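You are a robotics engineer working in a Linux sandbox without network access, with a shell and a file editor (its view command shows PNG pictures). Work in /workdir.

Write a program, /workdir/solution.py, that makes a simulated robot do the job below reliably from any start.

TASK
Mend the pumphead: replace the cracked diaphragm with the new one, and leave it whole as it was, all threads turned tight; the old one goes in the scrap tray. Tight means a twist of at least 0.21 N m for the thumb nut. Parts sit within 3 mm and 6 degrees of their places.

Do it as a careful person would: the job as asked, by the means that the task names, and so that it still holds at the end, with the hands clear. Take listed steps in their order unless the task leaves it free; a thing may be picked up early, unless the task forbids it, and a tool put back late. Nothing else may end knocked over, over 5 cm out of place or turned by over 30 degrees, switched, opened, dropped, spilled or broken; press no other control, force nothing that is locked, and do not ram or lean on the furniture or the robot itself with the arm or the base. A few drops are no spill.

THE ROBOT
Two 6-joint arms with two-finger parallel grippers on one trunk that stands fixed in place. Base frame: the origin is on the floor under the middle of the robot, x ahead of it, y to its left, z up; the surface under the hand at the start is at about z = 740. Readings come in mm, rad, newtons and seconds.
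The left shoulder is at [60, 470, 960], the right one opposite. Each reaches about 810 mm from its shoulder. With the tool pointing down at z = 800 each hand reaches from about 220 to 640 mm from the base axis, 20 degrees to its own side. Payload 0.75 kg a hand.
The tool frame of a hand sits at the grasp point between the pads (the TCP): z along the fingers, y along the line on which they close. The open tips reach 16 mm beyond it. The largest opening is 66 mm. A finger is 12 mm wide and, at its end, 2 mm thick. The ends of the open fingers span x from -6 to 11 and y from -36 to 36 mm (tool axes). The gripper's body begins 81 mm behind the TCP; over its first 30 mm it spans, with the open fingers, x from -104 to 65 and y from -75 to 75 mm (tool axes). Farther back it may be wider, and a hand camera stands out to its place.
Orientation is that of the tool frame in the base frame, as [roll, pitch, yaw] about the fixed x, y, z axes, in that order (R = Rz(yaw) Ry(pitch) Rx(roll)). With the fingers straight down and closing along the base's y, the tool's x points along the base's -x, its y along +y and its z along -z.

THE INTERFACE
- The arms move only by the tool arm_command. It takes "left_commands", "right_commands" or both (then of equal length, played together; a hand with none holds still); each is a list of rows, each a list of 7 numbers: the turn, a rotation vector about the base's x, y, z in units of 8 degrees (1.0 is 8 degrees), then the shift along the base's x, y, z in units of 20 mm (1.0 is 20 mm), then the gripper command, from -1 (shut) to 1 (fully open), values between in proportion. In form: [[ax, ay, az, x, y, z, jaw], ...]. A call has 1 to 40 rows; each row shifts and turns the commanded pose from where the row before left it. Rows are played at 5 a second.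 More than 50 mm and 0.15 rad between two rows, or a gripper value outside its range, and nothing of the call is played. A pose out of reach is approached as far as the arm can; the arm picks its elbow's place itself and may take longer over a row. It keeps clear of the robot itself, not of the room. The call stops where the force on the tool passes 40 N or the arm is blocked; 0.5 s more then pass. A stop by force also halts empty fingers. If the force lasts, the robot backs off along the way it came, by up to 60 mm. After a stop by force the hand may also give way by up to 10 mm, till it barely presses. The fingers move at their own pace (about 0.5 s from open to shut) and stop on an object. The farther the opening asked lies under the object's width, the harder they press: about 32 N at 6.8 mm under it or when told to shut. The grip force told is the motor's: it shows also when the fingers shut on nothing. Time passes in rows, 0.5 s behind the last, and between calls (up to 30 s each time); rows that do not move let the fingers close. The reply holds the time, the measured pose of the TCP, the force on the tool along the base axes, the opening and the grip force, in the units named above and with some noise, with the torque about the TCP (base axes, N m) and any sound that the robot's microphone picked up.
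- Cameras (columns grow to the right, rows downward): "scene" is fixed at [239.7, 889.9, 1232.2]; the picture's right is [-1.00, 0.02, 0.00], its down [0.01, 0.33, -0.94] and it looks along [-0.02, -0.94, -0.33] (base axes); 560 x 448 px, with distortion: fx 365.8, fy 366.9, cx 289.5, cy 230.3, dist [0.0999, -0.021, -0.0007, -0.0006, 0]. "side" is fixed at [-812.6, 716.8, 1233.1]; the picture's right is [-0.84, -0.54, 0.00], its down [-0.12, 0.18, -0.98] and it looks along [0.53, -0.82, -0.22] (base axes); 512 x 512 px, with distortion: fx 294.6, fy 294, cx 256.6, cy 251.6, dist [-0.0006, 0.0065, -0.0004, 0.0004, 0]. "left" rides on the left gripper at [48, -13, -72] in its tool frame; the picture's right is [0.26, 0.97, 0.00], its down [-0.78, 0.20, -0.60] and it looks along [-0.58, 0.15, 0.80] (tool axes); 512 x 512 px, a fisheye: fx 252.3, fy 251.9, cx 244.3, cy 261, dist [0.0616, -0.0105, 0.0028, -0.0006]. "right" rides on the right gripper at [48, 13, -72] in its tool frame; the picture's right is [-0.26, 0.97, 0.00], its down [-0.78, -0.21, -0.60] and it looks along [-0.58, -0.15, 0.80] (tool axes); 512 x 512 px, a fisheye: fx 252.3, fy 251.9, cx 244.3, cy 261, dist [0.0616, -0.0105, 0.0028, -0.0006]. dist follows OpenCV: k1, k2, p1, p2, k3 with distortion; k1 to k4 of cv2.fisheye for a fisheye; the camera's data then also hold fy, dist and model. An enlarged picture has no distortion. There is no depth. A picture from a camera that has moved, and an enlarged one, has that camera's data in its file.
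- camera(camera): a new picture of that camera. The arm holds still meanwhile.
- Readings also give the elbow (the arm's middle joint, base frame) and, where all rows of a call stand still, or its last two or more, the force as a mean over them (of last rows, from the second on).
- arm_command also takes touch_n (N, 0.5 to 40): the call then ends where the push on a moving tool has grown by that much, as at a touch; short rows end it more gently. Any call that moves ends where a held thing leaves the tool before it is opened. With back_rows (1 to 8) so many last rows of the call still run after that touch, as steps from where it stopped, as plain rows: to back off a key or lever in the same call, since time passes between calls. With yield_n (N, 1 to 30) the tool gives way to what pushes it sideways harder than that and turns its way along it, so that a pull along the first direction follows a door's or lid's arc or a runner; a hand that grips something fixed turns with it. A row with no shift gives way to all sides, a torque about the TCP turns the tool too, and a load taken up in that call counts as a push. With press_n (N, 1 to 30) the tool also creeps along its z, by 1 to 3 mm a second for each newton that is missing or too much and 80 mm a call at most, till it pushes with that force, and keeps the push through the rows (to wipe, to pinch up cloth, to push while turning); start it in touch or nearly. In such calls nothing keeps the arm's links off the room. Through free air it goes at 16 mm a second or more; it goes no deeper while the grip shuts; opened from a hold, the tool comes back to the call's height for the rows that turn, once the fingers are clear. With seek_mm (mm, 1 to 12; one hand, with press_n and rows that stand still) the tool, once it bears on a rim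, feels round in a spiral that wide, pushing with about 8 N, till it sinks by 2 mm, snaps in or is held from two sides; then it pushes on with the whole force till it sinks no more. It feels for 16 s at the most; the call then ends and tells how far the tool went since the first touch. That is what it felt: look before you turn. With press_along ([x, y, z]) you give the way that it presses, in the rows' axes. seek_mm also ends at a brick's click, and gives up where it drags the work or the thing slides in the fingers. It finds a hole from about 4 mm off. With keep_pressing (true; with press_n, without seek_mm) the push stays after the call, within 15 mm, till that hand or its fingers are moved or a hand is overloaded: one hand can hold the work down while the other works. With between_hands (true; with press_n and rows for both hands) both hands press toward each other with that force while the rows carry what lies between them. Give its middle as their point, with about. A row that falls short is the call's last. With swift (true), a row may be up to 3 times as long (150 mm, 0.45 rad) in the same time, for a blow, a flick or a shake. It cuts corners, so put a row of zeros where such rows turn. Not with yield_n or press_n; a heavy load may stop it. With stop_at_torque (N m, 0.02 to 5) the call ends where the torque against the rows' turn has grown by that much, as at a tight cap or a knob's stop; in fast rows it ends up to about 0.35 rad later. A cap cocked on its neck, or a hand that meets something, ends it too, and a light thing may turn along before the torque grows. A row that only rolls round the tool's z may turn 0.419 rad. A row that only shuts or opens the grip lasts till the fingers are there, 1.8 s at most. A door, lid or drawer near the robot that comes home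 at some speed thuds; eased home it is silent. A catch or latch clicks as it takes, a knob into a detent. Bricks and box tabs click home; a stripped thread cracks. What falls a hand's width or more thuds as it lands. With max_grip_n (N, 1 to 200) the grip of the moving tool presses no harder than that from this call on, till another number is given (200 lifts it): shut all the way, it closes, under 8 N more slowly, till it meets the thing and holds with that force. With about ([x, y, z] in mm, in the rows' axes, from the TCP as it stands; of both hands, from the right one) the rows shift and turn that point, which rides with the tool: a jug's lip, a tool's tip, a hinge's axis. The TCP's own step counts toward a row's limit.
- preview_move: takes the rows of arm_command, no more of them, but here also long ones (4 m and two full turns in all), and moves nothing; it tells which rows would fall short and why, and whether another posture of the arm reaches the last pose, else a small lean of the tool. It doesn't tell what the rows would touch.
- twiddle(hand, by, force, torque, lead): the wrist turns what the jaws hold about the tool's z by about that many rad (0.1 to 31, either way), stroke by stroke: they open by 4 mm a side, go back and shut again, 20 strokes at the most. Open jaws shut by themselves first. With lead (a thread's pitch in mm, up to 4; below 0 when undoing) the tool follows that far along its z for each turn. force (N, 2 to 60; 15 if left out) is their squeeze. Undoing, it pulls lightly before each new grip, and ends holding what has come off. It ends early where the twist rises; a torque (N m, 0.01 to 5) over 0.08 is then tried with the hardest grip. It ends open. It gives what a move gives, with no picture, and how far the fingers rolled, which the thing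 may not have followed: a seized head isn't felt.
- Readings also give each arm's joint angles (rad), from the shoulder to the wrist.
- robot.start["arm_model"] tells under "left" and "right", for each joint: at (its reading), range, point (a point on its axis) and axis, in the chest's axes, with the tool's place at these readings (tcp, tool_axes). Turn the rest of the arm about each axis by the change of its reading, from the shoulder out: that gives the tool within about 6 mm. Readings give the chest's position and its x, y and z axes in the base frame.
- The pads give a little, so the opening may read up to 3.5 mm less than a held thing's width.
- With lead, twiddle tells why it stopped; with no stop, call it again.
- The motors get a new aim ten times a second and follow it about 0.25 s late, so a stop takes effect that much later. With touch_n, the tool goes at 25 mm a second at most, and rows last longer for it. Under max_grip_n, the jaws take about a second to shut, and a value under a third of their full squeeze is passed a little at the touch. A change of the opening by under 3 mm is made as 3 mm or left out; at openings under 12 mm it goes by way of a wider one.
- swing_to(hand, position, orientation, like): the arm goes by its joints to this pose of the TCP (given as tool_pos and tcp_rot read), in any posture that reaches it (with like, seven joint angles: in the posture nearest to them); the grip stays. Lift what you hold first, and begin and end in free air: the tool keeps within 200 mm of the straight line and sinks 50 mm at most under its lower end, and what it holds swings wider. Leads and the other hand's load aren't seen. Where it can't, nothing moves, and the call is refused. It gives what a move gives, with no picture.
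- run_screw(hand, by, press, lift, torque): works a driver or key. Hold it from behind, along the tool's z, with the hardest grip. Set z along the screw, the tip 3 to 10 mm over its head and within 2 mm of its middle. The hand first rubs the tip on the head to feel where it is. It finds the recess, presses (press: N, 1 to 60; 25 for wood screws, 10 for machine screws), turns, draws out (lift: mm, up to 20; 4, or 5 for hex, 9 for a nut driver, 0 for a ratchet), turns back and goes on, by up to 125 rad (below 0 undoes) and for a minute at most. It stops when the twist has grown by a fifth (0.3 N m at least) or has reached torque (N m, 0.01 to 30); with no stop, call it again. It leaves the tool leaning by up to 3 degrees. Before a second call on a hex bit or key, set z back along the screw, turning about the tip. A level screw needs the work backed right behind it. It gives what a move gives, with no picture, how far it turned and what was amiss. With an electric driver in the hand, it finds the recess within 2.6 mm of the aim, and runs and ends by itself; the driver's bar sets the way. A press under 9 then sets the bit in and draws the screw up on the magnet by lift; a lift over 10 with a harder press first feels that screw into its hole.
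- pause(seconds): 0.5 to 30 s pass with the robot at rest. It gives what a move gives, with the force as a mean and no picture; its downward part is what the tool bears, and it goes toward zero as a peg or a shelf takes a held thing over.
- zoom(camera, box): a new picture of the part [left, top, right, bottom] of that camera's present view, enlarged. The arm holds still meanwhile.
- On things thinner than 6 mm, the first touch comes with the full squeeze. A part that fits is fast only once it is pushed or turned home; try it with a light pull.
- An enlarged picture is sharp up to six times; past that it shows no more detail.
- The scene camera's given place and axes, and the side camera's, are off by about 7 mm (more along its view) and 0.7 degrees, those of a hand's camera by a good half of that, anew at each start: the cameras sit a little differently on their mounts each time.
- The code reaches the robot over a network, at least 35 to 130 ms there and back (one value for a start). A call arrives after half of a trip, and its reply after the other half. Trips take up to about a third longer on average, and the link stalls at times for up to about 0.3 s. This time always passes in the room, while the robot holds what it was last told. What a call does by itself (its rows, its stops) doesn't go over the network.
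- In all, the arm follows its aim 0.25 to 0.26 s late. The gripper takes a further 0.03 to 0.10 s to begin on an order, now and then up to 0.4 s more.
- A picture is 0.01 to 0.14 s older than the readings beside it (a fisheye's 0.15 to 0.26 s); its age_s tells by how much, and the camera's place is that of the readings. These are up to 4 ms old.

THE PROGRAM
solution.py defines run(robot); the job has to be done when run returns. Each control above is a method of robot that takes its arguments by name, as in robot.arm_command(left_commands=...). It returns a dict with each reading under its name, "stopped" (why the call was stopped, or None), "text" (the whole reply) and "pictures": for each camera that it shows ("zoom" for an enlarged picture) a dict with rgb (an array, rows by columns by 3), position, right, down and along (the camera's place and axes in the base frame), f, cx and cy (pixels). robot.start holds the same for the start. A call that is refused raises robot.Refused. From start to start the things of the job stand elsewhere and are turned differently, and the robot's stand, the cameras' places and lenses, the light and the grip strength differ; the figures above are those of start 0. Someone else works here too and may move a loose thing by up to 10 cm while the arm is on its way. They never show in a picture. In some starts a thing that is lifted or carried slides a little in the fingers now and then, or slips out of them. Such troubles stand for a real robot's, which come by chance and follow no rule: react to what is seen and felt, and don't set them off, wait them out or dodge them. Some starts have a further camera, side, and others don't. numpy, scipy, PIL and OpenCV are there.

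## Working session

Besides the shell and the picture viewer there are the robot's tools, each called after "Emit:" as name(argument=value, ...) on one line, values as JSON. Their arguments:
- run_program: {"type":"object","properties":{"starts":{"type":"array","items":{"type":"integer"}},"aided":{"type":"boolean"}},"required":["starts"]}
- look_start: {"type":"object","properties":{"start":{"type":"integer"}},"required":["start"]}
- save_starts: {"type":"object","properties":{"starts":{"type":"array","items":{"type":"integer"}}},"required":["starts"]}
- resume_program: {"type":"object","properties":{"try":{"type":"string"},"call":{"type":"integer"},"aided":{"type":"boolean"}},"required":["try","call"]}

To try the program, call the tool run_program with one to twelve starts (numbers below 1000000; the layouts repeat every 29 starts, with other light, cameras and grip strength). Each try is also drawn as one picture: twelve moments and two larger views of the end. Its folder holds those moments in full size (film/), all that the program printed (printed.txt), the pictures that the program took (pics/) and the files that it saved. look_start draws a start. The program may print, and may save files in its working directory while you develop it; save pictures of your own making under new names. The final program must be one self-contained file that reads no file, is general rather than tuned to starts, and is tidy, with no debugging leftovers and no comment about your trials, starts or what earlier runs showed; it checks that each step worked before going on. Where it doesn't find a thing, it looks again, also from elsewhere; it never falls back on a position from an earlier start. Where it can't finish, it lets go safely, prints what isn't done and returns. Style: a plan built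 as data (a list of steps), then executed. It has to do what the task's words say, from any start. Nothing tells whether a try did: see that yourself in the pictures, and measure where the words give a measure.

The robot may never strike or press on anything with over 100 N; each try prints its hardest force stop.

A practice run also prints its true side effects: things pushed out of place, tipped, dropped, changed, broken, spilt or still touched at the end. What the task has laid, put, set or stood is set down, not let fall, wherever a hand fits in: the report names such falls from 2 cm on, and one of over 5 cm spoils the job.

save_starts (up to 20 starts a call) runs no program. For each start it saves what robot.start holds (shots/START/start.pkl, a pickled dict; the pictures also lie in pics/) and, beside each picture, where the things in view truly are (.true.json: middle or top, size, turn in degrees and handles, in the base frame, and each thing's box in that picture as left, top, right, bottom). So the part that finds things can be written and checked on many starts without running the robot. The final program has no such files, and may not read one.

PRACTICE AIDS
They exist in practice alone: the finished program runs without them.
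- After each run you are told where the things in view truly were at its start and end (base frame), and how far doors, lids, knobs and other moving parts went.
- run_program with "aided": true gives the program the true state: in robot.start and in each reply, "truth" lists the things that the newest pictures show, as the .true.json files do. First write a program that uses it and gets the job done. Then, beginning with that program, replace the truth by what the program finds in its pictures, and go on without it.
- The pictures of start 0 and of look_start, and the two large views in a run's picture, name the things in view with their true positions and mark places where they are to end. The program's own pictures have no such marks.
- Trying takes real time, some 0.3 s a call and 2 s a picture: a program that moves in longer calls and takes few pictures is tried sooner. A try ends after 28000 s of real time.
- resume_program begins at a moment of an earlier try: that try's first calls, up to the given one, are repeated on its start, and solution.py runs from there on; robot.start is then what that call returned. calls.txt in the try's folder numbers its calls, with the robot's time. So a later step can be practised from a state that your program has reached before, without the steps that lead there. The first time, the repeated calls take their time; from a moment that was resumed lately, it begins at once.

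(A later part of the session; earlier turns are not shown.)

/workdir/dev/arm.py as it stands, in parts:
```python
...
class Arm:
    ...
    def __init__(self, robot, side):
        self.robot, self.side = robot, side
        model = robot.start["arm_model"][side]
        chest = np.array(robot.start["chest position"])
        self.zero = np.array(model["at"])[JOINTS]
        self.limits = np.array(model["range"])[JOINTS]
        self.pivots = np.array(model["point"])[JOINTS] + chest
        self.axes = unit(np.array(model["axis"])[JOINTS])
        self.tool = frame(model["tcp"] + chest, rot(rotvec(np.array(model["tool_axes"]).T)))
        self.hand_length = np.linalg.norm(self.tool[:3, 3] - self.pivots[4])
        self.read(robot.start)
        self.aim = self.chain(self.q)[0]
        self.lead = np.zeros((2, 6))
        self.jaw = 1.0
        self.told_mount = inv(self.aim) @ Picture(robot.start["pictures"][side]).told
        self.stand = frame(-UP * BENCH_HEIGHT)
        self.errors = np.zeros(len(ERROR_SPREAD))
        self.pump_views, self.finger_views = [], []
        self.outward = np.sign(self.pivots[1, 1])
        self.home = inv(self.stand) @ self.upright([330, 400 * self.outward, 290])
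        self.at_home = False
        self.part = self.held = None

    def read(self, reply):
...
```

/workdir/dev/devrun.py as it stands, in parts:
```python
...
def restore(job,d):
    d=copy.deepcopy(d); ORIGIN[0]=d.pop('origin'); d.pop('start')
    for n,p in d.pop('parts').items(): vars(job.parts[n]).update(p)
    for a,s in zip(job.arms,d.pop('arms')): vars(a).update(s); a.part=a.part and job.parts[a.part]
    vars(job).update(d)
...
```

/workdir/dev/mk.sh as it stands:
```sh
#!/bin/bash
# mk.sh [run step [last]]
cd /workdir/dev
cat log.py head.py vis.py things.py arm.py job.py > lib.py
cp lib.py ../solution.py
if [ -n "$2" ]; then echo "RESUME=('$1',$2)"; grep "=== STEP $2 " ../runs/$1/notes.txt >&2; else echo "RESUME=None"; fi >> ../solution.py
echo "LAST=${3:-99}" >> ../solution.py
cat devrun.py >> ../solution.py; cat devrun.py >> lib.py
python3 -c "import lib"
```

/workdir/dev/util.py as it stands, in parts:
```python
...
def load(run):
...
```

```bash
cd /workdir/dev && ls ../runs; tail -30 ../runs/014_start17/notes.txt | cut -c1-260; python3 -c "
from util import *
np.set_printoptions(precision=3,suppress=True,linewidth=200)
L=load('014_start17')
print(L[0][3]['arm_model']['right'])
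for e in L:
    if e[0]>=54 and isinstance(e[3],dict) and 'right_joint angles' in e[3]: print(e[0],e[1],len(e[2].get('right_commands',[])),e[3]['right_joint angles'],e[3]['right_tool_pos'],e[3]['right_tcp_rot'])
"
```

```text
003_start0
004_start0
005_start1
005_start14
005_start2
006_start2
007_start2
008_start2
009_start2
010_start2
011_start2
011_start32
011_start44
012_start18
013_start1
013_start15
013_start22
013_start26
013_start27
013_start3
013_start4
014_start17
51 bearings right 0.9 463 [ 0.59  0.12 -0.35 -0.03 -0.16  0.1 ]
51 [-1.52  3.13  5.37 -0.2  -0.63  0.3 ] [ 0.   -0.12 -0.08  0.48 -1.68 -1.99]
51 seen scrap tray 0.65 82 [  11.58 -242.26   -3.46] 3.85
51 seen scrap tray 0.84 81 [  10.44 -243.99   -1.36] 4.22
54 again scrap tray 0.9 159 [  10.   -235.43   -0.74] 0.81
54 seen new diaphragm 1.0 141 [-107.86  -13.54    1.72] 2.47
57 again new diaphragm 1.0 138 [-107.72  -13.48    1.81] 2.24
57 === STEP 1 unscrew outlet nut 86 14
61 sight outlet nut 0.9 80 [ -0.22 -39.13 129.23] 0.14 true [  0  39 138] y-90 t0 [  0 -39 138] y-90 t0
64 sight outlet nut 0.9 82 [  0.08 -39.01 130.07] 0.21 true [  0  39 138] y-90 t0 [  0 -39 138] y-90 t0
70   >> arm_command {} None ['right hand out of reach, approached as far as the arm can: row 3 (row 3: joint 6 at its end (1 is at the shoulder); short by 1.0 mm and 0.192 rad)']
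70 Traceback (most recent call last):
  File "solution.py", line 1426, in run
    else: step[1](job,*([job.parts[step[2]]] if step[2] else []))
          ~~~~~~~^^^^^^^^^^^^^^^^^^^^^^^^^^^^^^^^^^^^^^^^^^^^^^^^
  File "solution.py", line 1304, in unscrew
    height = self.grip_nut(arm, nut, -STROKE, 200 if stroke == 0 else 14)
  File "solution.py", line 1274, in grip_nut
    arm.roll_to(roll)
    ~~~~~~~~~~~^^^^^^
  File "solution.py", line 818, in roll_to
    self.roll(angle - self.unchain(self.aim)[5], pace)
    ~~~~~~~~~^^^^^^^^^^^^^^^^^^^^^^^^^^^^^^^^^^^^^^^^^
  File "solution.py", line 815, in roll
    self.play([np.r_[turn / count / np.radians(8), 0, 0, 0]] * count)
    ~~~~~~~~~^^^^^^^^^^^^^^^^^^^^^^^^^^^^^^^^^^^^^^^^^^^^^^^^^^^^^^^^
  File "solution.py", line 724, in play
    raise Trouble(reply["stopped"] or f"the {self.side} arm fell short")
<run_path>.Trouble: the right arm fell short

{'at': [0.85748, -0.00611, 0.00017, 1.30987, 0.00122, 1.8504, 0.85539], 'range': [[-3.05433, 3.05433], [-1.81514, 1.22173], [0.0, 0.0], [0.03491, 3.10669], [-3.05433, 3.05433], [-1.8326, 2.19911], [-3.05433, 3.05433]], 'point': [[60.0, -470.0, -48.1], [60.0, -470.0, 0.0], [60.0, -470.0, 0.0], [97.8, -426.4, 300.4], [224.0, -280.5, 353.2], [287.1, -207.6, 379.5], [286.2, -208.5, 274.8]], 'axis': [[0.0, 0.0, 1.0], [-0.7561, 0.6544, 0.0], [0.0, 0.0, 0.0], [-0.7561, 0.6544, 0.0], [0.6312, 0.7293, 0.264], [-0.7564, 0.6541, 0.0013], [-0.0092, -0.0087, -0.9999]], 'slides': [False, False, False, False, False, False, False], 'tcp': [285.4, -209.3, 179.8], 'tool_axes': [[-1.0, -0.0015, 0.0084], [-0.0016, 1.0, -0.0087], [-0.0084, -0.0087, -0.9999]]}
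55 arm_command 17 [1.098, 0.466, 0.0, 1.332, -0.01, 1.377, 0.035] [277.8, -48.7, 934.3] [-3.131, -0.031, -2.079]
56 pause 0 [1.098, 0.466, 0.0, 1.33, -0.01, 1.377, 0.035] [277.9, -48.6, 934.3] [-3.131, -0.031, -2.079]
58 arm_command 21 [0.887, 0.614, 0.0, 1.094, -0.007, 1.466, 2.183] [384.8, -74.2, 930.1] [-3.118, 0.026, 1.845]
59 arm_command 3 [0.887, 0.614, 0.0, 1.086, -0.007, 1.475, 2.183] [385.3, -73.9, 932.7] [-3.118, 0.026, 1.845]
60 pause 0 [0.887, 0.614, 0.0, 1.086, -0.007, 1.475, 2.183] [385.3, -73.8, 932.6] [-3.119, 0.024, 1.845]
62 arm_command 7 [0.887, 0.63, 0.0, 1.133, -0.007, 1.412, 2.182] [385.5, -73.7, 910.4] [-3.119, 0.026, 1.847]
63 pause 0 [0.887, 0.63, 0.0, 1.134, -0.007, 1.408, 2.182] [386.0, -73.3, 910.4] [-3.121, 0.024, 1.846]
65 arm_command 4 [0.887, 0.642, 0.0, 1.138, -0.007, 1.398, 2.182] [385.4, -73.2, 902.7] [-3.116, 0.028, 1.848]
66 arm_command 3 [0.887, 0.642, 0.0, 1.14, -0.007, 1.407, 2.182] [384.3, -74.4, 902.8] [-3.107, 0.033, 1.848]
67 arm_command 3 [0.887, 0.641, 0.0, 1.136, -0.002, 1.407, 2.183] [384.1, -73.7, 903.9] [-3.108, 0.028, 1.845]
68 arm_command 10 [0.887, 0.654, 0.0, 1.169, -0.009, 1.356, 2.183] [385.4, -73.7, 887.1] [-3.115, 0.03, 1.847]
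69 arm_command 3 [0.887, 0.654, 0.0, 1.169, -0.009, 1.356, 2.183] [385.4, -73.7, 887.3] [-3.115, 0.028, 1.847]
70 arm_command 14 [0.885, 0.653, 0.0, 1.171, -0.002, 1.354, 3.054] [385.1, -73.6, 887.2] [-3.14, 0.038, 0.972]
```

```bash
cd /workdir/dev && cat e6.py | head -70; python3 -c "
from util import *
np.set_printoptions(precision=3,suppress=True,linewidth=200)
L=load('012_start18')
k=0
for e in L:
    if isinstance(e[3],dict) and e[1]=='arm_command':
        s='left' if 'left_commands' in e[2] else 'right'
        if 18<e[0]<75: print(e[0],s,len(e[2][s+'_commands']),e[3][s+'_joint angles'][6],e[3][s+'_tool_pos'],e[3][s+'_tcp_rot'],e[3][s+'_grip_width'],e[3][s+'_wrist_torque'][2])
"
```

```text
import copy
def moved(solids,d):
    out=[]
    for s in solids:
        s=copy.copy(s); d=np.array(d,float)
        if isinstance(s,Box): s.lo=s.lo+d; s.hi=s.hi+d
        else: s.middle=s.middle+d[s.plane]; s.span=tuple(np.add(s.span,d[s.axis]))
        out.append(s)
    return out
WHOLE=PUMP+moved(PLATE,(0,0,94))+moved(COVER,(0,0,114))+moved(NUT,(0,39,130))+moved(NUT,(0,-39,130))
def coarse(pic,solids,T,others=(),far=60):
    g=np.dstack(np.meshgrid(np.arange(128),np.arange(128)))*4+1.5
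    _,paint=cast([(solids,T)],pic.rays(g).reshape(-1,3)); paint=paint.reshape(128,128)
    n=far//4; sc=0
    for k,P,w in ((0,GREEN,1),(1,GOLD,3)):
        m=(paint==P).astype(np.float32); m=m-cv2.GaussianBlur(m,(0,0),5)
        o=cv2.copyMakeBorder(cv2.resize(pic.cues[...,k],(128,128),interpolation=cv2.INTER_AREA),n,n,n,n,cv2.BORDER_CONSTANT)
        sc=sc+w*cv2.matchTemplate(o,m,cv2.TM_CCORR)
    v,u=np.unravel_index(sc.argmax(),sc.shape); c=g[(paint==GREEN)|(paint==GOLD)].mean(0)
    a,b=pic.rays(c),pic.rays(c+4*(np.array([u,v])-n))
    return frame(R=rot(np.cross(a,b)))@T
def white(F,floor,k=3):
    S=np.linalg.inv(F.information+np.eye(6)*1e-6)*k*k+np.diag(floor)**2
    return np.linalg.cholesky(np.linalg.inv(S)).T
D=np.r_[1,1,1,57.3,57.3,57.3]
def look(a,tag):
    P=a.picture(); keep('look',(tag,a.side,a.pose,a.mount,a.opening)); return P
def calib(a,O):
    a.stand=inv(O)
    for k,(d,side,h,roll) in enumerate(((150,0,250,0),(40,0,215,1.0),(40,0,215,-1.0),(130,90,200,0.5),(130,-90,200,-.5))):
        u=unit(a.shoulder*[1,1,0]); p=u*max(d,np.linalg.norm(a.shoulder[:2])-590)+np.cross(UP,u)*side+UP*h
        p[0]=max(p[0],270-O[0,3]); a.move(a.leaned(a.upright(p,roll),580)); P=look(a,'calib')
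        fs=[Fit(P,fingers(a.opening,DARK),inv(a.mount)@frame(o),(4,4,4,.3,.3,.3),reaches=(14,10,6,4,2),prior=inv(a.mount)) for o in ([(0,0,0)]+(list(np.r_[np.eye(3),-np.eye(3)]*5) if k==0 else []))]
        G=max(fs,key=lambda f:f.share)
        if G.share>.8: a.finger_views.append((G.pose,white(G,[.3]*3+[.001]*3)))
        oth=[(fingers(a.opening),G.pose)]
        F=Fit(P,WHOLE,coarse(P,WHOLE,inv(a.pose@a.mount)),(20,20,20,4,4,4) if k==0 else (6,6,6,1,1,1),oth)
        note('calib',a.side,G.share,F.share,twist(a.pose@a.mount@F.pose)*D)
        a.pump_views.append((a.q,F.pose,white(F,[.5]*3+[.002]*3))); a.calibrate()
    note(a.errors[18:]*D,np.degrees(a.errors[6:12]))
def local(a,solids,tag):
    P=look(a,tag); F=Fit(P,solids,inv(a.pose@a.mount),(2,2,1,.3,.3,.5),[(fingers(a.opening),inv(a.mount))],reaches=(10,6,4,2.5,2)); T=a.pose@a.mount@F.pose
    note('local',tag,F.share,F.count,twist(T)*D); return T
def up(T,h): return frame(UP*h)@T
def st(a,T,**k):
    n=LOG.n; e0=T[:3,3]-a.pose[:3,3]; ok=a.settle(T,**k); note('settle',ok,LOG.n-n,e0,T[:3,3]-a.pose[:3,3],np.degrees(rotvec(T@inv(a.pose))))
def run(robot):
    robot=Log(robot); L,R=Arm(robot,'left'),Arm(robot,'right')
    C=truth('head cover')[0][0]; O=frame([C[0],C[1],740]); N=truth('new diaph')[0]; keep('truth',(O,N)); N=np.array(N[0])-O[:3,3]
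    for a,s in ((L,1),(R,-1)): a.swing(a.upright([330,s*400,1020]))
    if C[0]==332:
        for z in (760,800,890):
          for y in (100,):
            for yaw in range(0,360,45):
                T=frame([330,y,z],rot(UP*np.radians(yaw))@np.diag([1.,-1,-1])); first=np.r_[rotvec(T@inv(L.aim))/np.radians(8),(T[:3,3]-L.aim[:3,3])/20,1]
                t=robot.r.preview_move(left_commands=[list(first)]+[[0,0,0,-.5,0,0,1]]*18)['text']; note(z,y,yaw,t[:230].replace('\n',' '))
    for a,s in ((L,1),(R,-1)):
        home=a.aim; calib(a,O)
        for p in ([[*N[:2],170],[*N[:2],85]] if np.linalg.norm((N-a.shoulder)[:2])<610 else [])+([[10,-235,170]] if s<0 else []):
            a.move(a.leaned(a.upright([*a.pose[:2,3],200])),a.leaned(a.upright([*p[:2],200])),a.leaned(a.upright(p))); look(a,'over'); 
        a.move(a.leaned(a.upright([*a.pose[:2,3],250]))); a.swing(home)
19 left 11 -0.01 [383.6, 30.4, 936.4] [3.121, -0.019, 2.189] 44.0 -0.02
20 left 6 -0.01 [383.5, 31.6, 911.7] [3.119, -0.023, 2.187] 44.0 -0.01
22 left 3 -0.01 [383.4, 31.3, 909.5] [3.119, -0.016, 2.185] 44.0 0.01
23 left 3 -0.005 [382.6, 32.2, 912.8] [3.119, -0.019, 2.192] 44.0 0.01
24 left 3 -0.009 [383.6, 31.6, 911.9] [3.119, -0.017, 2.189] 44.0 0.0
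25 left 3 -0.009 [383.4, 31.8, 912.1] [3.119, -0.019, 2.189] 44.0 -0.02
26 left 7 -0.007 [383.2, 32.7, 890.5] [3.116, -0.016, 2.189] 44.0 -0.01
27 left 3 -0.007 [383.0, 32.0, 891.0] [3.119, -0.014, 2.189] 44.0 -0.01
29 left 3 -0.007 [382.6, 32.3, 889.7] [3.119, -0.014, 2.189] 41.0 -0.03
30 left 8 -2.793 [382.6, 32.5, 890.3] [-3.114, 0.007, -0.598] 41.0 -0.04
31 left 3 -2.794 [382.1, 32.0, 890.4] [-3.115, 0.007, -0.601] 29.0 0.08
33 left 16 2.793 [382.6, 32.4, 891.4] [-3.126, 0.023, -1.295] 29.0 -0.02
35 left 3 2.794 [382.8, 32.3, 891.3] [-3.124, 0.021, -1.293] 42.0 0.02
36 left 16 -2.796 [382.7, 32.2, 891.6] [-3.115, 0.005, -0.602] 42.0 -0.02
37 left 3 -2.8 [382.4, 31.7, 891.9] [-3.117, 0.005, -0.606] 29.3 0.0
39 left 16 2.794 [383.2, 32.1, 893.1] [-3.124, 0.019, -1.293] 29.3 -0.06
41 left 3 2.8 [383.2, 32.0, 893.4] [-3.124, 0.019, -1.288] 42.1 -0.01
42 left 16 -2.793 [383.4, 32.0, 893.1] [-3.115, 0.002, -0.597] 42.1 -0.02
43 left 3 -2.8 [383.2, 31.6, 893.1] [-3.117, 0.002, -0.604] 28.6 -0.02
45 left 16 2.794 [382.9, 31.5, 893.9] [-3.124, 0.017, -1.293] 28.6 -0.05
47 left 3 2.796 [383.0, 31.4, 893.9] [-3.124, 0.016, -1.293] 41.6 0.0
48 left 16 -2.789 [383.2, 31.1, 893.8] [-3.119, -0.002, -0.594] 41.6 -0.01
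49 left 3 -2.791 [382.9, 31.5, 893.9] [-3.117, 0.002, -0.595] 41.6 -0.03
50 left 3 -2.791 [382.7, 31.7, 893.7] [-3.119, 0.002, -0.595] 29.4 -0.02
52 left 16 2.793 [383.1, 31.8, 894.8] [-3.122, 0.016, -1.295] 29.4 -0.02
54 left 3 2.794 [383.1, 31.7, 894.7] [-3.122, 0.014, -1.293] 42.4 -0.02
55 left 16 -2.793 [383.3, 31.5, 895.0] [-3.119, -0.002, -0.597] 42.4 0.03
56 left 3 -2.8 [383.3, 31.4, 895.2] [-3.119, -0.003, -0.606] 29.3 0.03
58 left 16 2.794 [383.0, 31.2, 896.1] [-3.122, 0.012, -1.293] 29.1 -0.01
60 left 3 2.796 [383.1, 31.1, 896.0] [-3.121, 0.01, -1.291] 42.1 -0.01
61 left 16 -2.794 [383.2, 31.0, 897.1] [-3.12, -0.003, -0.599] 42.1 -0.01
62 left 3 -2.796 [383.0, 32.2, 897.1] [-3.115, 0.0, -0.601] 42.1 -0.02
63 left 3 -2.796 [382.6, 31.5, 897.4] [-3.117, -0.002, -0.602] 28.6 -0.02
65 left 16 2.798 [382.8, 32.0, 898.2] [-3.121, 0.012, -1.29] 28.6 -0.04
67 left 3 2.8 [382.9, 31.8, 899.4] [-3.121, 0.014, -1.288] 41.6 -0.03
68 left 16 -2.791 [383.2, 31.4, 899.9] [-3.119, -0.005, -0.595] 41.6 0.0
69 left 3 -2.786 [383.3, 31.6, 899.7] [-3.117, -0.005, -0.59] 41.6 0.0
70 left 3 -2.786 [383.2, 32.1, 899.6] [-3.115, -0.004, -0.59] 41.6 -0.01
71 left 3 -2.791 [383.1, 32.6, 897.5] [-3.113, 0.002, -0.597] 41.6 -0.01
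72 left 3 -2.791 [382.4, 31.9, 896.2] [-3.115, -0.002, -0.599] 29.4 0.0
74 left 16 2.8 [382.7, 32.3, 897.7] [-3.119, 0.016, -1.29] 29.4 0.02
```

```bash
cd /workdir/dev && python3 - <<'E'
s=open('arm.py').read()
s=s.replace("""        self.hand_length =""","""        if self.axes[5] @ self.tool[:3, 2] > 0:
            self.axes[5], self.zero[5] = -self.axes[5], -self.zero[5]
        self.hand_length =""")
open('arm.py','w').write(s)
s=open('devrun.py').read()
s=s.replace("vars(a).update(s); a.part","""
        if s['axes'][5]@s['tool'][:3,2]>0:
            s['axes'][5]*=-1; s['zero'][5]*=-1; s['q'][5]*=-1; s['errors'][11]*=-1
            for v in s['pump_views']:
                if v[0] is not s['q']: v[0][5]*=-1
        vars(a).update(s); a.part""")
open('devrun.py','w').write(s)
E
./mk.sh 014_start17 1; sed -n 55,60p ../runs/014_start17/calls.txt | cut -c1-150
```

```text
55 108.2 s arm_command
56 109.2 s pause
57 109.3 s camera
58 115.4 s arm_command
59 116.8 s arm_command
60 117.8 s pause57 === STEP 1 unscrew outlet nut 86 14
```

Emit:
resume_program(try="014_start17", call=57, aided=true)

```text
start 17: the program ran to its end; ended at 408 s after 188 calls; force stops 0; side effects: none; picture: runs/015_start17/film.png
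truly, at the start (base frame, mm): new diaphragm middle [274.0, -43.0, 752.0], turned 38.0 degrees; valve plate middle [382.0, -30.0, 844.0], turned -90.0 degrees; head cover middle [382.0, -30.0, 862.0], turned -90.0 degrees; thumb nut middle [382.0, 9.0, 878.0], turned -90.0 degrees; thumb nut middle [382.0, -69.0, 878.0], turned -90.0 degrees; scrap tray top [392.0, -265.0, 744.0], turned 90.0 degrees; spare pump middle [382.0, -70.0, 810.0], turned -90.0 degrees; spares block middle [382.0, 140.0, 748.0], turned -90.0 degrees; blue plug middle [403.0, 300.0, 746.0], turned 90.0 degrees; blue lead middle [308.0, 323.0, 743.0]; blue plug middle [403.0, 346.0, 746.0], turned 90.0 degrees; scrap tray middle [392.0, -265.0, 752.0], turned -90.0 degrees; leaflet middle [721.0, -23.0, 873.0], turned -76.0 degrees; blue plug middle [403.0, 395.0, 746.0], turned 90.0 degrees
truly, at the end (base frame, mm): new diaphragm middle [274.0, -43.0, 752.0], turned 38.0 degrees; valve plate middle [382.0, -30.0, 844.0], turned -90.0 degrees; head cover middle [382.0, -30.0, 862.0], turned -90.0 degrees; thumb nut middle [382.0, 9.0, 886.0], turned -30.0 degrees; thumb nut middle [262.0, -139.0, 748.0], turned -177.0 degrees; scrap tray top [392.0, -265.0, 744.0], turned 90.0 degrees; spare pump middle [382.0, -70.0, 810.0], turned -90.0 degrees; spares block middle [382.0, 140.0, 748.0], turned -90.0 degrees; cold pack middle [352.0, -440.0, 748.0], turned -95.0 degrees; sample case middle [462.0, -440.0, 749.0], turned -86.0 degrees; scrap tray middle [392.0, -265.0, 752.0], turned -90.0 degrees; brown mailer left inner wall middle [370.0, -556.0, 741.0], turned to 0.0 degrees (shut 90.0, open 0.0); blue plug middle [403.0, 300.0, 746.0], turned 90.0 degrees; brown mailer left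 wall top middle [370.0, -590.0, 741.0], turned to 0.0 degrees (shut 90.0, open 0.0); leaflet middle [721.0, -23.0, 873.0], turned -76.0 degrees; brown mailer left outer wall middle [370.0, -625.0, 741.0], turned to -0.0 degrees (shut 90.0, open 0.0)
truly, parts that move: brown mailer left inner wall turns from 90 (shut) to 0 (open) degrees: 0 at the start, 0 to 0 on the way, 0 at the end; brown mailer left wall top turns from 90 (shut) to 0 (open) degrees: 0 at the start, 0 to 0 on the way, 0 at the end; brown mailer left outer wall turns from 90 (shut) to 0 (open) degrees: -0 at the start, -0 to -0 on the way, -0 at the end; brown mailer left front ear turns from 90 (shut) to 0 (open) degrees: -0 at the start, -0 to -0 on the way, -0 at the end; brown mailer left back ear turns from 90 (shut) to 0 (open) degrees: 0 at the start, 0 to 0 on the way, 0 at the end
FAILED unscrew inlet nut Trouble('stopped in row 4 (left hand): the held thing left the tool; the commanded pose is now the measured one')
```

```bash
cd /workdir/dev && cut -c1-200 ../runs/015_start17/notes.txt
```

```text
0 === STEP 1 unscrew outlet nut 0 0
4 sight outlet nut 0.91 83 [ -0.09 -38.85 129.41] 0.12 true [  0  39 138] y-90 t0 [  0 -39 138] y-90 t0
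7 sight outlet nut 0.85 76 [  0.   -38.54 130.13] 0.07 true [  0  39 138] y-90 t0 [  0 -39 138] y-90 t0
16 sight outlet nut 0.69 61 [  0.31 -38.52 130.33] 0.09 true [  0  39 138] y-90 t0 [  0 -39 138] y-90 t0
23 sight outlet nut 0.77 70 [  0.55 -38.53 131.48] 0.1 true [  0  39 138] y-90 t0 [  0 -39 140] y-131 t0
30 sight outlet nut 0.81 72 [  0.23 -38.46 132.29] 0.23 true [  0  39 138] y-90 t0 [  0 -39 141] y-170 t0
39 sight outlet nut 0.72 63 [  0.2  -38.71 133.43] 0.27 true [  0  39 138] y-90 t0 [  0 -39 142] y149 t0
46 sight outlet nut 0.81 70 [ -0.06 -39.09 134.01] 0.34 true [  0  39 138] y-90 t0 [  0 -39 143] y107 t0
53 sight outlet nut 0.79 66 [  0.47 -38.46 135.87] 0.4 true [  0  39 138] y-90 t0 [  0 -39 144] y67 t0
59 sight outlet nut 0.84 59 [  0.73 -38.78 137.  ] 0.43 true [  0  39 138] y-90 t0 [  0 -39 145] y26 t0
61 sight outlet nut 0.86 60 [  0.82 -38.76 137.11] 0.46 true [  0  39 138] y-90 t0 [  0 -39 145] y26 t0
65 sight outlet nut 0.86 61 [  0.64 -38.65 136.94] 0.6 true [  0  39 138] y-90 t0 [  0 -39 145] y25 t0
65 pull 2.05 -0.17 [1.3, 1.7, -6.4]
70 sight outlet nut 0.79 67 [  0.39 -38.48 136.87] 0.67 true [  0  39 138] y-90 t0 [  0 -39 145] y25 t0
75 sight outlet nut 0.86 57 [  0.37 -38.79 137.18] 0.68 true [  0  39 138] y-90 t0 [  0 -39 146] y-13 t1
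77 sight outlet nut 0.82 54 [  0.4  -38.85 137.21] 0.73 true [  0  39 138] y-90 t0 [  0 -39 146] y-13 t1
80 sight outlet nut 0.85 56 [  0.98 -38.95 141.12] 0.88 true [  0  39 138] y-90 t0 [  1 -39 150] y-13 t1
80 pull 3.81 3.91 [-1.6, -3.3, -1.3]
84 held outlet nut 0.81 50 slid [ 0.21 -0.13  0.63 -0.19 -0.93  0.  ] at [  1.39 -39.55 154.58] 1.79 true [  0  39 138] y-90 t0 [  1 -39 163] y-13 t1
84 spot outlet nut 0.26 1 [-120.   -110.      0.     -0.     -0.   -165.01]
87 held outlet nut 0.69 47 slid [-0.17  0.12 -1.7  -0.13 -0.88 -0.  ] at [-118.53 -111.05   47.37] 1.21 true [  0  39 138] y-90 t0 [-119 -111   57] y-178 t2
91 held outlet nut 0.78 53 slid [ 0.26 -0.05  0.09 -0.03 -1.07 -0.  ] at [-120.21 -109.81   15.57] 1.29 true [  0  39 138] y-90 t0 [-121 -110   25] y-177 t2
94 held outlet nut 0.8 53 slid [-0.18 -0.09 -0.21  0.42  0.07  0.  ] at [-121.26 -111.42    3.28] 0.77 true [  0  39 138] y-90 t0 [-122 -111   13] y-177 t3
96 down -1.5 [-120.   -109.69   -0.57] [-1.0, -0.3, -0.6]
97 down -4 [-119.12 -108.37   -0.42] [-3.6, -4.0, 1.8]
101 sight outlet nut 0.97 88 [-118.92 -108.67   -1.18] 0.77 true [  0  39 138] y-90 t0 [-120 -109    8] y-177 t0
101 === STEP 2 unscrew inlet nut 163 3
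108 sight inlet nut 0.91 78 [ -0.11  39.16 128.81] 0.09 true [  0  39 138] y-90 t0 [-120 -109    8] y-177 t0
111 sight inlet nut 0.79 69 [  0.09  39.12 129.84] 0.14 true [  0  39 138] y-90 t0 [-120 -109    8] y-177 t0
118 sight inlet nut 0.83 69 [ -0.23  39.11 129.28] 0.17 true [  0  39 138] y-90 t0 [-120 -109    8] y-177 t0
125 sight inlet nut 0.84 71 [ -0.49  39.27 130.57] 0.14 true [  0  39 140] y-129 t0 [-120 -109    8] y-177 t0
131 sight inlet nut 0.84 73 [ -0.16  39.17 131.71] 0.21 true [  0  39 141] y-179 t0 [-120 -109    8] y-177 t0
137 sight inlet nut 0.85 75 [ -0.06  39.08 132.8 ] 0.18 true [  0  39 142] y141 t0 [-120 -109    8] y-177 t0
143 sight inlet nut 0.83 71 [ -0.34  39.24 133.48] 0.14 true [  0  39 143] y100 t0 [-120 -109    8] y-177 t0
153 sight inlet nut 0.8 69 [  0.1   39.31 135.33] 0.19 true [  0  39 144] y60 t0 [-120 -109    8] y-177 t0
157 sight inlet nut 0.76 50 [ -0.19  39.21 136.1 ] 0.22 true [  0  39 145] y20 t0 [-120 -109    8] y-177 t0
159 sight inlet nut 0.83 55 [ -0.1   39.26 136.09] 0.24 true [  0  39 145] y21 t0 [-120 -109    8] y-177 t0
162 sight inlet nut 0.81 52 [ -0.06  38.43 136.87] 0.43 true [  0  39 145] y22 t0 [-120 -109    8] y-177 t0
162 pull 3.5 0.78 [5.3, -7.7, 3.8]
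167 sight inlet nut 0.9 78 [  0.04  39.13 136.35] 0.44 true [  0  39 145] y22 t0 [-120 -109    8] y-177 t0
177 sight inlet nut 0.78 51 [  0.37  38.18 138.  ] 0.45 true [  0  39 146] y-29 t1 [-120 -109    8] y-177 t0
179 sight inlet nut 0.77 50 [  0.22  38.33 137.83] 0.55 true [  0  39 146] y-29 t1 [-120 -109    8] y-177 t0
183 sight inlet nut 0.78 51 [ -0.45  39.25 140.26] 0.72 true [  0  40 149] y-29 t1 [-120 -109    8] y-177 t0
183 pull 2.51 2.43 [-0.5, 1.8, -2.0]
187 held inlet nut 0.79 50 slid [ 0.31 -0.2  -3.17 -0.06 -0.53  0.  ] at [  0.23  38.44 151.69] 1.09 true [  0  39 160] y-29 t0 [-120 -109    8] y-177 t0
187 spot inlet nut 1.8 1 [-100.     90.      0.      0.      0.     90.01]
188   >> arm_command {} stopped in row 4 (left hand): the held thing left the tool; the commanded pose is now the measured one []
188 Traceback (most recent call last):
  File "solution.py", line 1433, in run
    else: step[1](job,*([job.parts[step[2]]] if step[2] else []))
          ~~~~~~~^^^^^^^^^^^^^^^^^^^^^^^^^^^^^^^^^^^^^^^^^^^^^^^^
  File "solution.py", line 1319, in unscrew
    self.put_aside(arm)
    ~~~~~~~~~~~~~~^^^^^
  File "solution.py", line 1181, in put_aside
    if self.set_down(arm, place):
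       ~~~~~~~~~~~~~^^^^^^^^^^^^
  File "solution.py", line 1150, in set_down
    arm.travel(arm.leaned(raised(place, 50) @ inv(arm.held)))
    ~~~~~~~~~~^^^^^^^^^^^^^^^^^^^^^^^^^^^^^^^^^^^^^^^^^^^^^^^
  File "solution.py", line 774, in travel
    self.move(*([] if near else [self.aloft(here), self.aloft(goal)]), goal)
    ~~~~~~~~~^^^^^^^^^^^^^^^^^^^^^^^^^^^^^^^^^^^^^^^^^^^^^^^^^^^^^^^^^^^^^^^
  File "solution.py", line 765, in move
    self.follow(path)
    ~~~~~~~~~~~^^^^^^
  File "solution.py", line 749, in follow
    self.send(aims + [aims[-1], middle])
    ~~~~~~~~~^^^^^^^^^^^^^^^^^^^^^^^^^^^
  File "solution.py", line 738, in send
    self.play(rows)
    ~~~~~~~~~^^^^^^
  File "solution.py", line 726, in play
    raise Trouble(reply["stopped"] or f"the {self.side} arm fell short")
<run_path>.Trouble: stopped in row 4 (left hand): the held thing left the tool; the commanded pose is now the measured one
```

```bash
cd /workdir/dev && python3 -c "
from util import *
np.set_printoptions(precision=3,suppress=True,linewidth=200)
L=load('015_start17')
for e in L:
    if isinstance(e[3],dict) and e[0]>=178 and e[1]!='look':
        s='left'
        print(e[0],e[1],e[3]['time'],len(e[2].get(s+'_commands',[])),e[2].get('max_grip_n'),e[3][s+'_tool_pos'],e[3][s+'_grip_width'],e[3][s+'_finger_force'],e[3][s+'_contact_force'])
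print(L[-1][3]['text']); print(np.array(L[-1][2]['left_commands'])[:8])
"; ls ../runs/015_start17 ../runs/015_start17/film
```

```text
178 pause 397.3 0 None [379.7, 9.7, 895.3] 28.7 12.2 [-2.1, 2.6, -1.9]
../runs/015_start17:
calls.txt
film
film.png
log.pkl
notes.txt
pics
printed.txt
solution.py
state1.pkl
state2.pkl

../runs/015_start17/film:
00_0s.png
01_19s.png
02_46s.png
03_70s.png
04_101s.png
05_122s.png
06_156s.png
07_186s.png
08_234s.png
09_282s.png
10_352s.png
11_408s.pngTraceback (most recent call last):
  File "<string>", line 8, in <module>
    print(e[0],e[1],e[3]['time'],len(e[2].get(s+'_commands',[])),e[2].get('max_grip_n'),e[3][s+'_tool_pos'],e[3][s+'_grip_width'],e[3][s+'_finger_force'],e[3][s+'_contact_force'])
                    ~~~~^^^^^^^^
KeyError: 'time'
```

View /workdir/runs/015_start17/film.png

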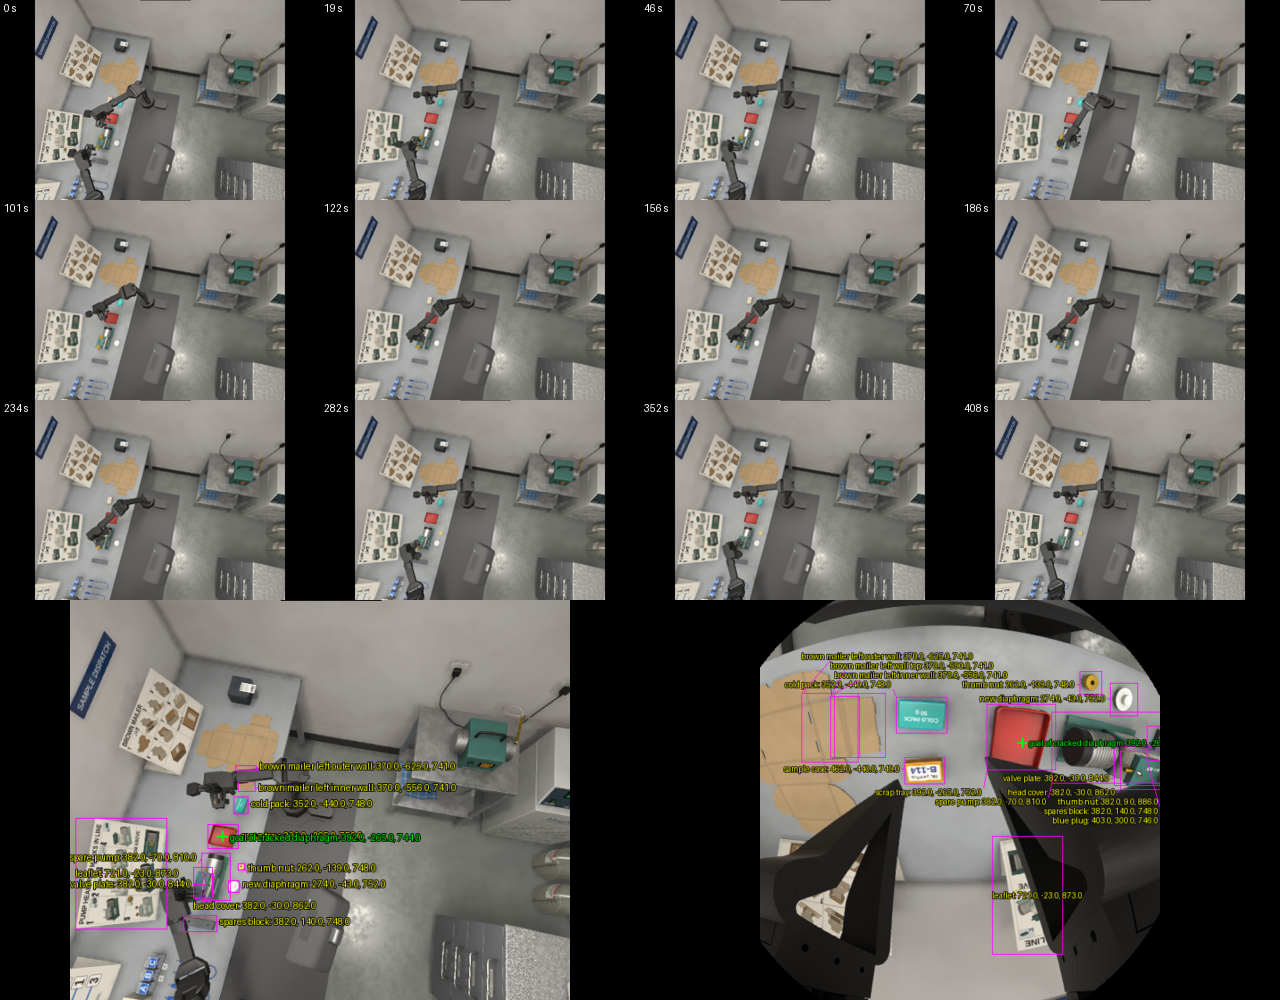

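```bash
cd /workdir/dev && cat > rd.py <<'E'
import sys
from util import *
np.set_printoptions(precision=3,suppress=True,linewidth=200)
L=load(sys.argv[1]); a,b=int(sys.argv[2]),int(sys.argv[3]); s=sys.argv[4]
for e in L:
    if isinstance(e[3],dict) and a<=e[0]<=b and 'time' in e[3]:
        print(e[0],e[1][:3],e[3]['time'],len(e[2].get(s+'_commands',[])),e[2].get('max_grip_n',''),e[3][s+'_tool_pos'],e[3][s+'_joint angles'][6],'w',e[3][s+'_grip_width'],e[3][s+'_finger_force'],'F',e[3][s+'_contact_force'],e[3][s+'_wrist_torque'])
E
python3 rd.py 015_start17 178 188 left; python3 -c "
from util import *
np.set_printoptions(precision=3,suppress=True,linewidth=200)
L=load('015_start17')
print(L[-1][3]['text']); print(np.array(L[-1][2]['left_commands'])[:6])
"
```

```text
178 pau 397.3 0  [379.7, 9.7, 895.3] 2.803 w 28.7 12.2 F [-2.1, 2.6, -1.9] [-0.07, 0.01, 0.02]
180 arm 398.9 5  [379.6, 9.7, 898.3] 2.803 w 28.7 12.4 F [3.0, -4.7, -0.1] [0.08, 0.1, -0.01]
181 arm 400.5 5  [379.3, 10.3, 897.6] 2.803 w 28.7 12.2 F [5.2, -7.0, -0.3] [0.0, 0.0, -0.02]
182 pau 401.6 0  [379.0, 10.6, 897.8] 2.803 w 28.7 11.8 F [-0.5, 1.8, -2.0] [-0.04, -0.16, 0.0]
184 arm 402.9 3 200 [379.2, 10.4, 895.2] 2.803 w 28.2 31.5 F [6.6, -8.6, -2.7] [0.1, 0.1, -0.02]
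185 arm 405.4 10  [379.4, 9.8, 909.6] 2.803 w 28.2 31.3 F [-4.3, 5.6, -2.2] [-0.09, -0.12, 0.0]
186 pau 406.5 0  [379.5, 9.8, 909.8] 2.803 w 28.2 31.8 F [-4.6, 4.6, -1.9] [-0.06, -0.11, -0.02]
188 arm 408.2 40  [375.6, 10.5, 930.8] 2.672 w 0.0 25.9 F [-8.1, 9.2, -2.2] [-0.13, -0.03, -0.02]
time: 408.2
left_tool_pos: [375.6, 10.5, 930.8]
left_tcp_rot: [3.11, -0.021, -1.424]
left_contact_force: [-8.1, 9.2, -2.2]
left_wrist_torque: [-0.13, -0.03, -0.02]
left_grip_width: 0.0
left_finger_force: 25.9
left_joint angles: [0.956, 0.799, 0.0, 0.757, 0.037, 1.58, 2.672]
left_elbow: [208.1, 259.9, 1126.9]
right_tool_pos: [328.5, -400.4, 1025.5]
right_tcp_rot: [-3.141, -0.012, -2.889]
right_contact_force: [-0.3, 0.3, 0.0]
right_wrist_torque: [0.01, -0.01, 0.0]
right_grip_width: 43.2
right_finger_force: 0.0
right_joint angles: [0.253, -0.253, 0.0, 1.957, 0.0, 1.45, 0.0]
right_elbow: [43.0, -473.9, 1265.0]
left joints allow a turn about the tool's z of: [5.585, -0.349]
chest position: [-0.1, -0.0, 960.0]
chest axes: [[1.0, 0.0, 0.0], [0.0, 1.0, 0.0], [0.0, 0.0, 1.0]]
stopped in row 4 (left hand): the held thing left the tool; the commanded pose is now the measured one
[[-0.128 -0.089 -0.012  0.034 -0.056  1.291 -1.   ]
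 [ 0.196  0.139 -0.009 -0.028  0.04  -0.393 -1.   ]
 [-0.179 -0.135 -0.962 -0.239  0.051  0.658 -1.   ]
 [-0.012 -0.057 -0.928 -0.144  0.068 -0.012 -1.   ]
 [-0.012 -0.058 -0.928 -0.143  0.068 -0.012 -1.   ]
 [-0.012 -0.059 -0.928 -0.143  0.067 -0.011 -1.   ]]
```

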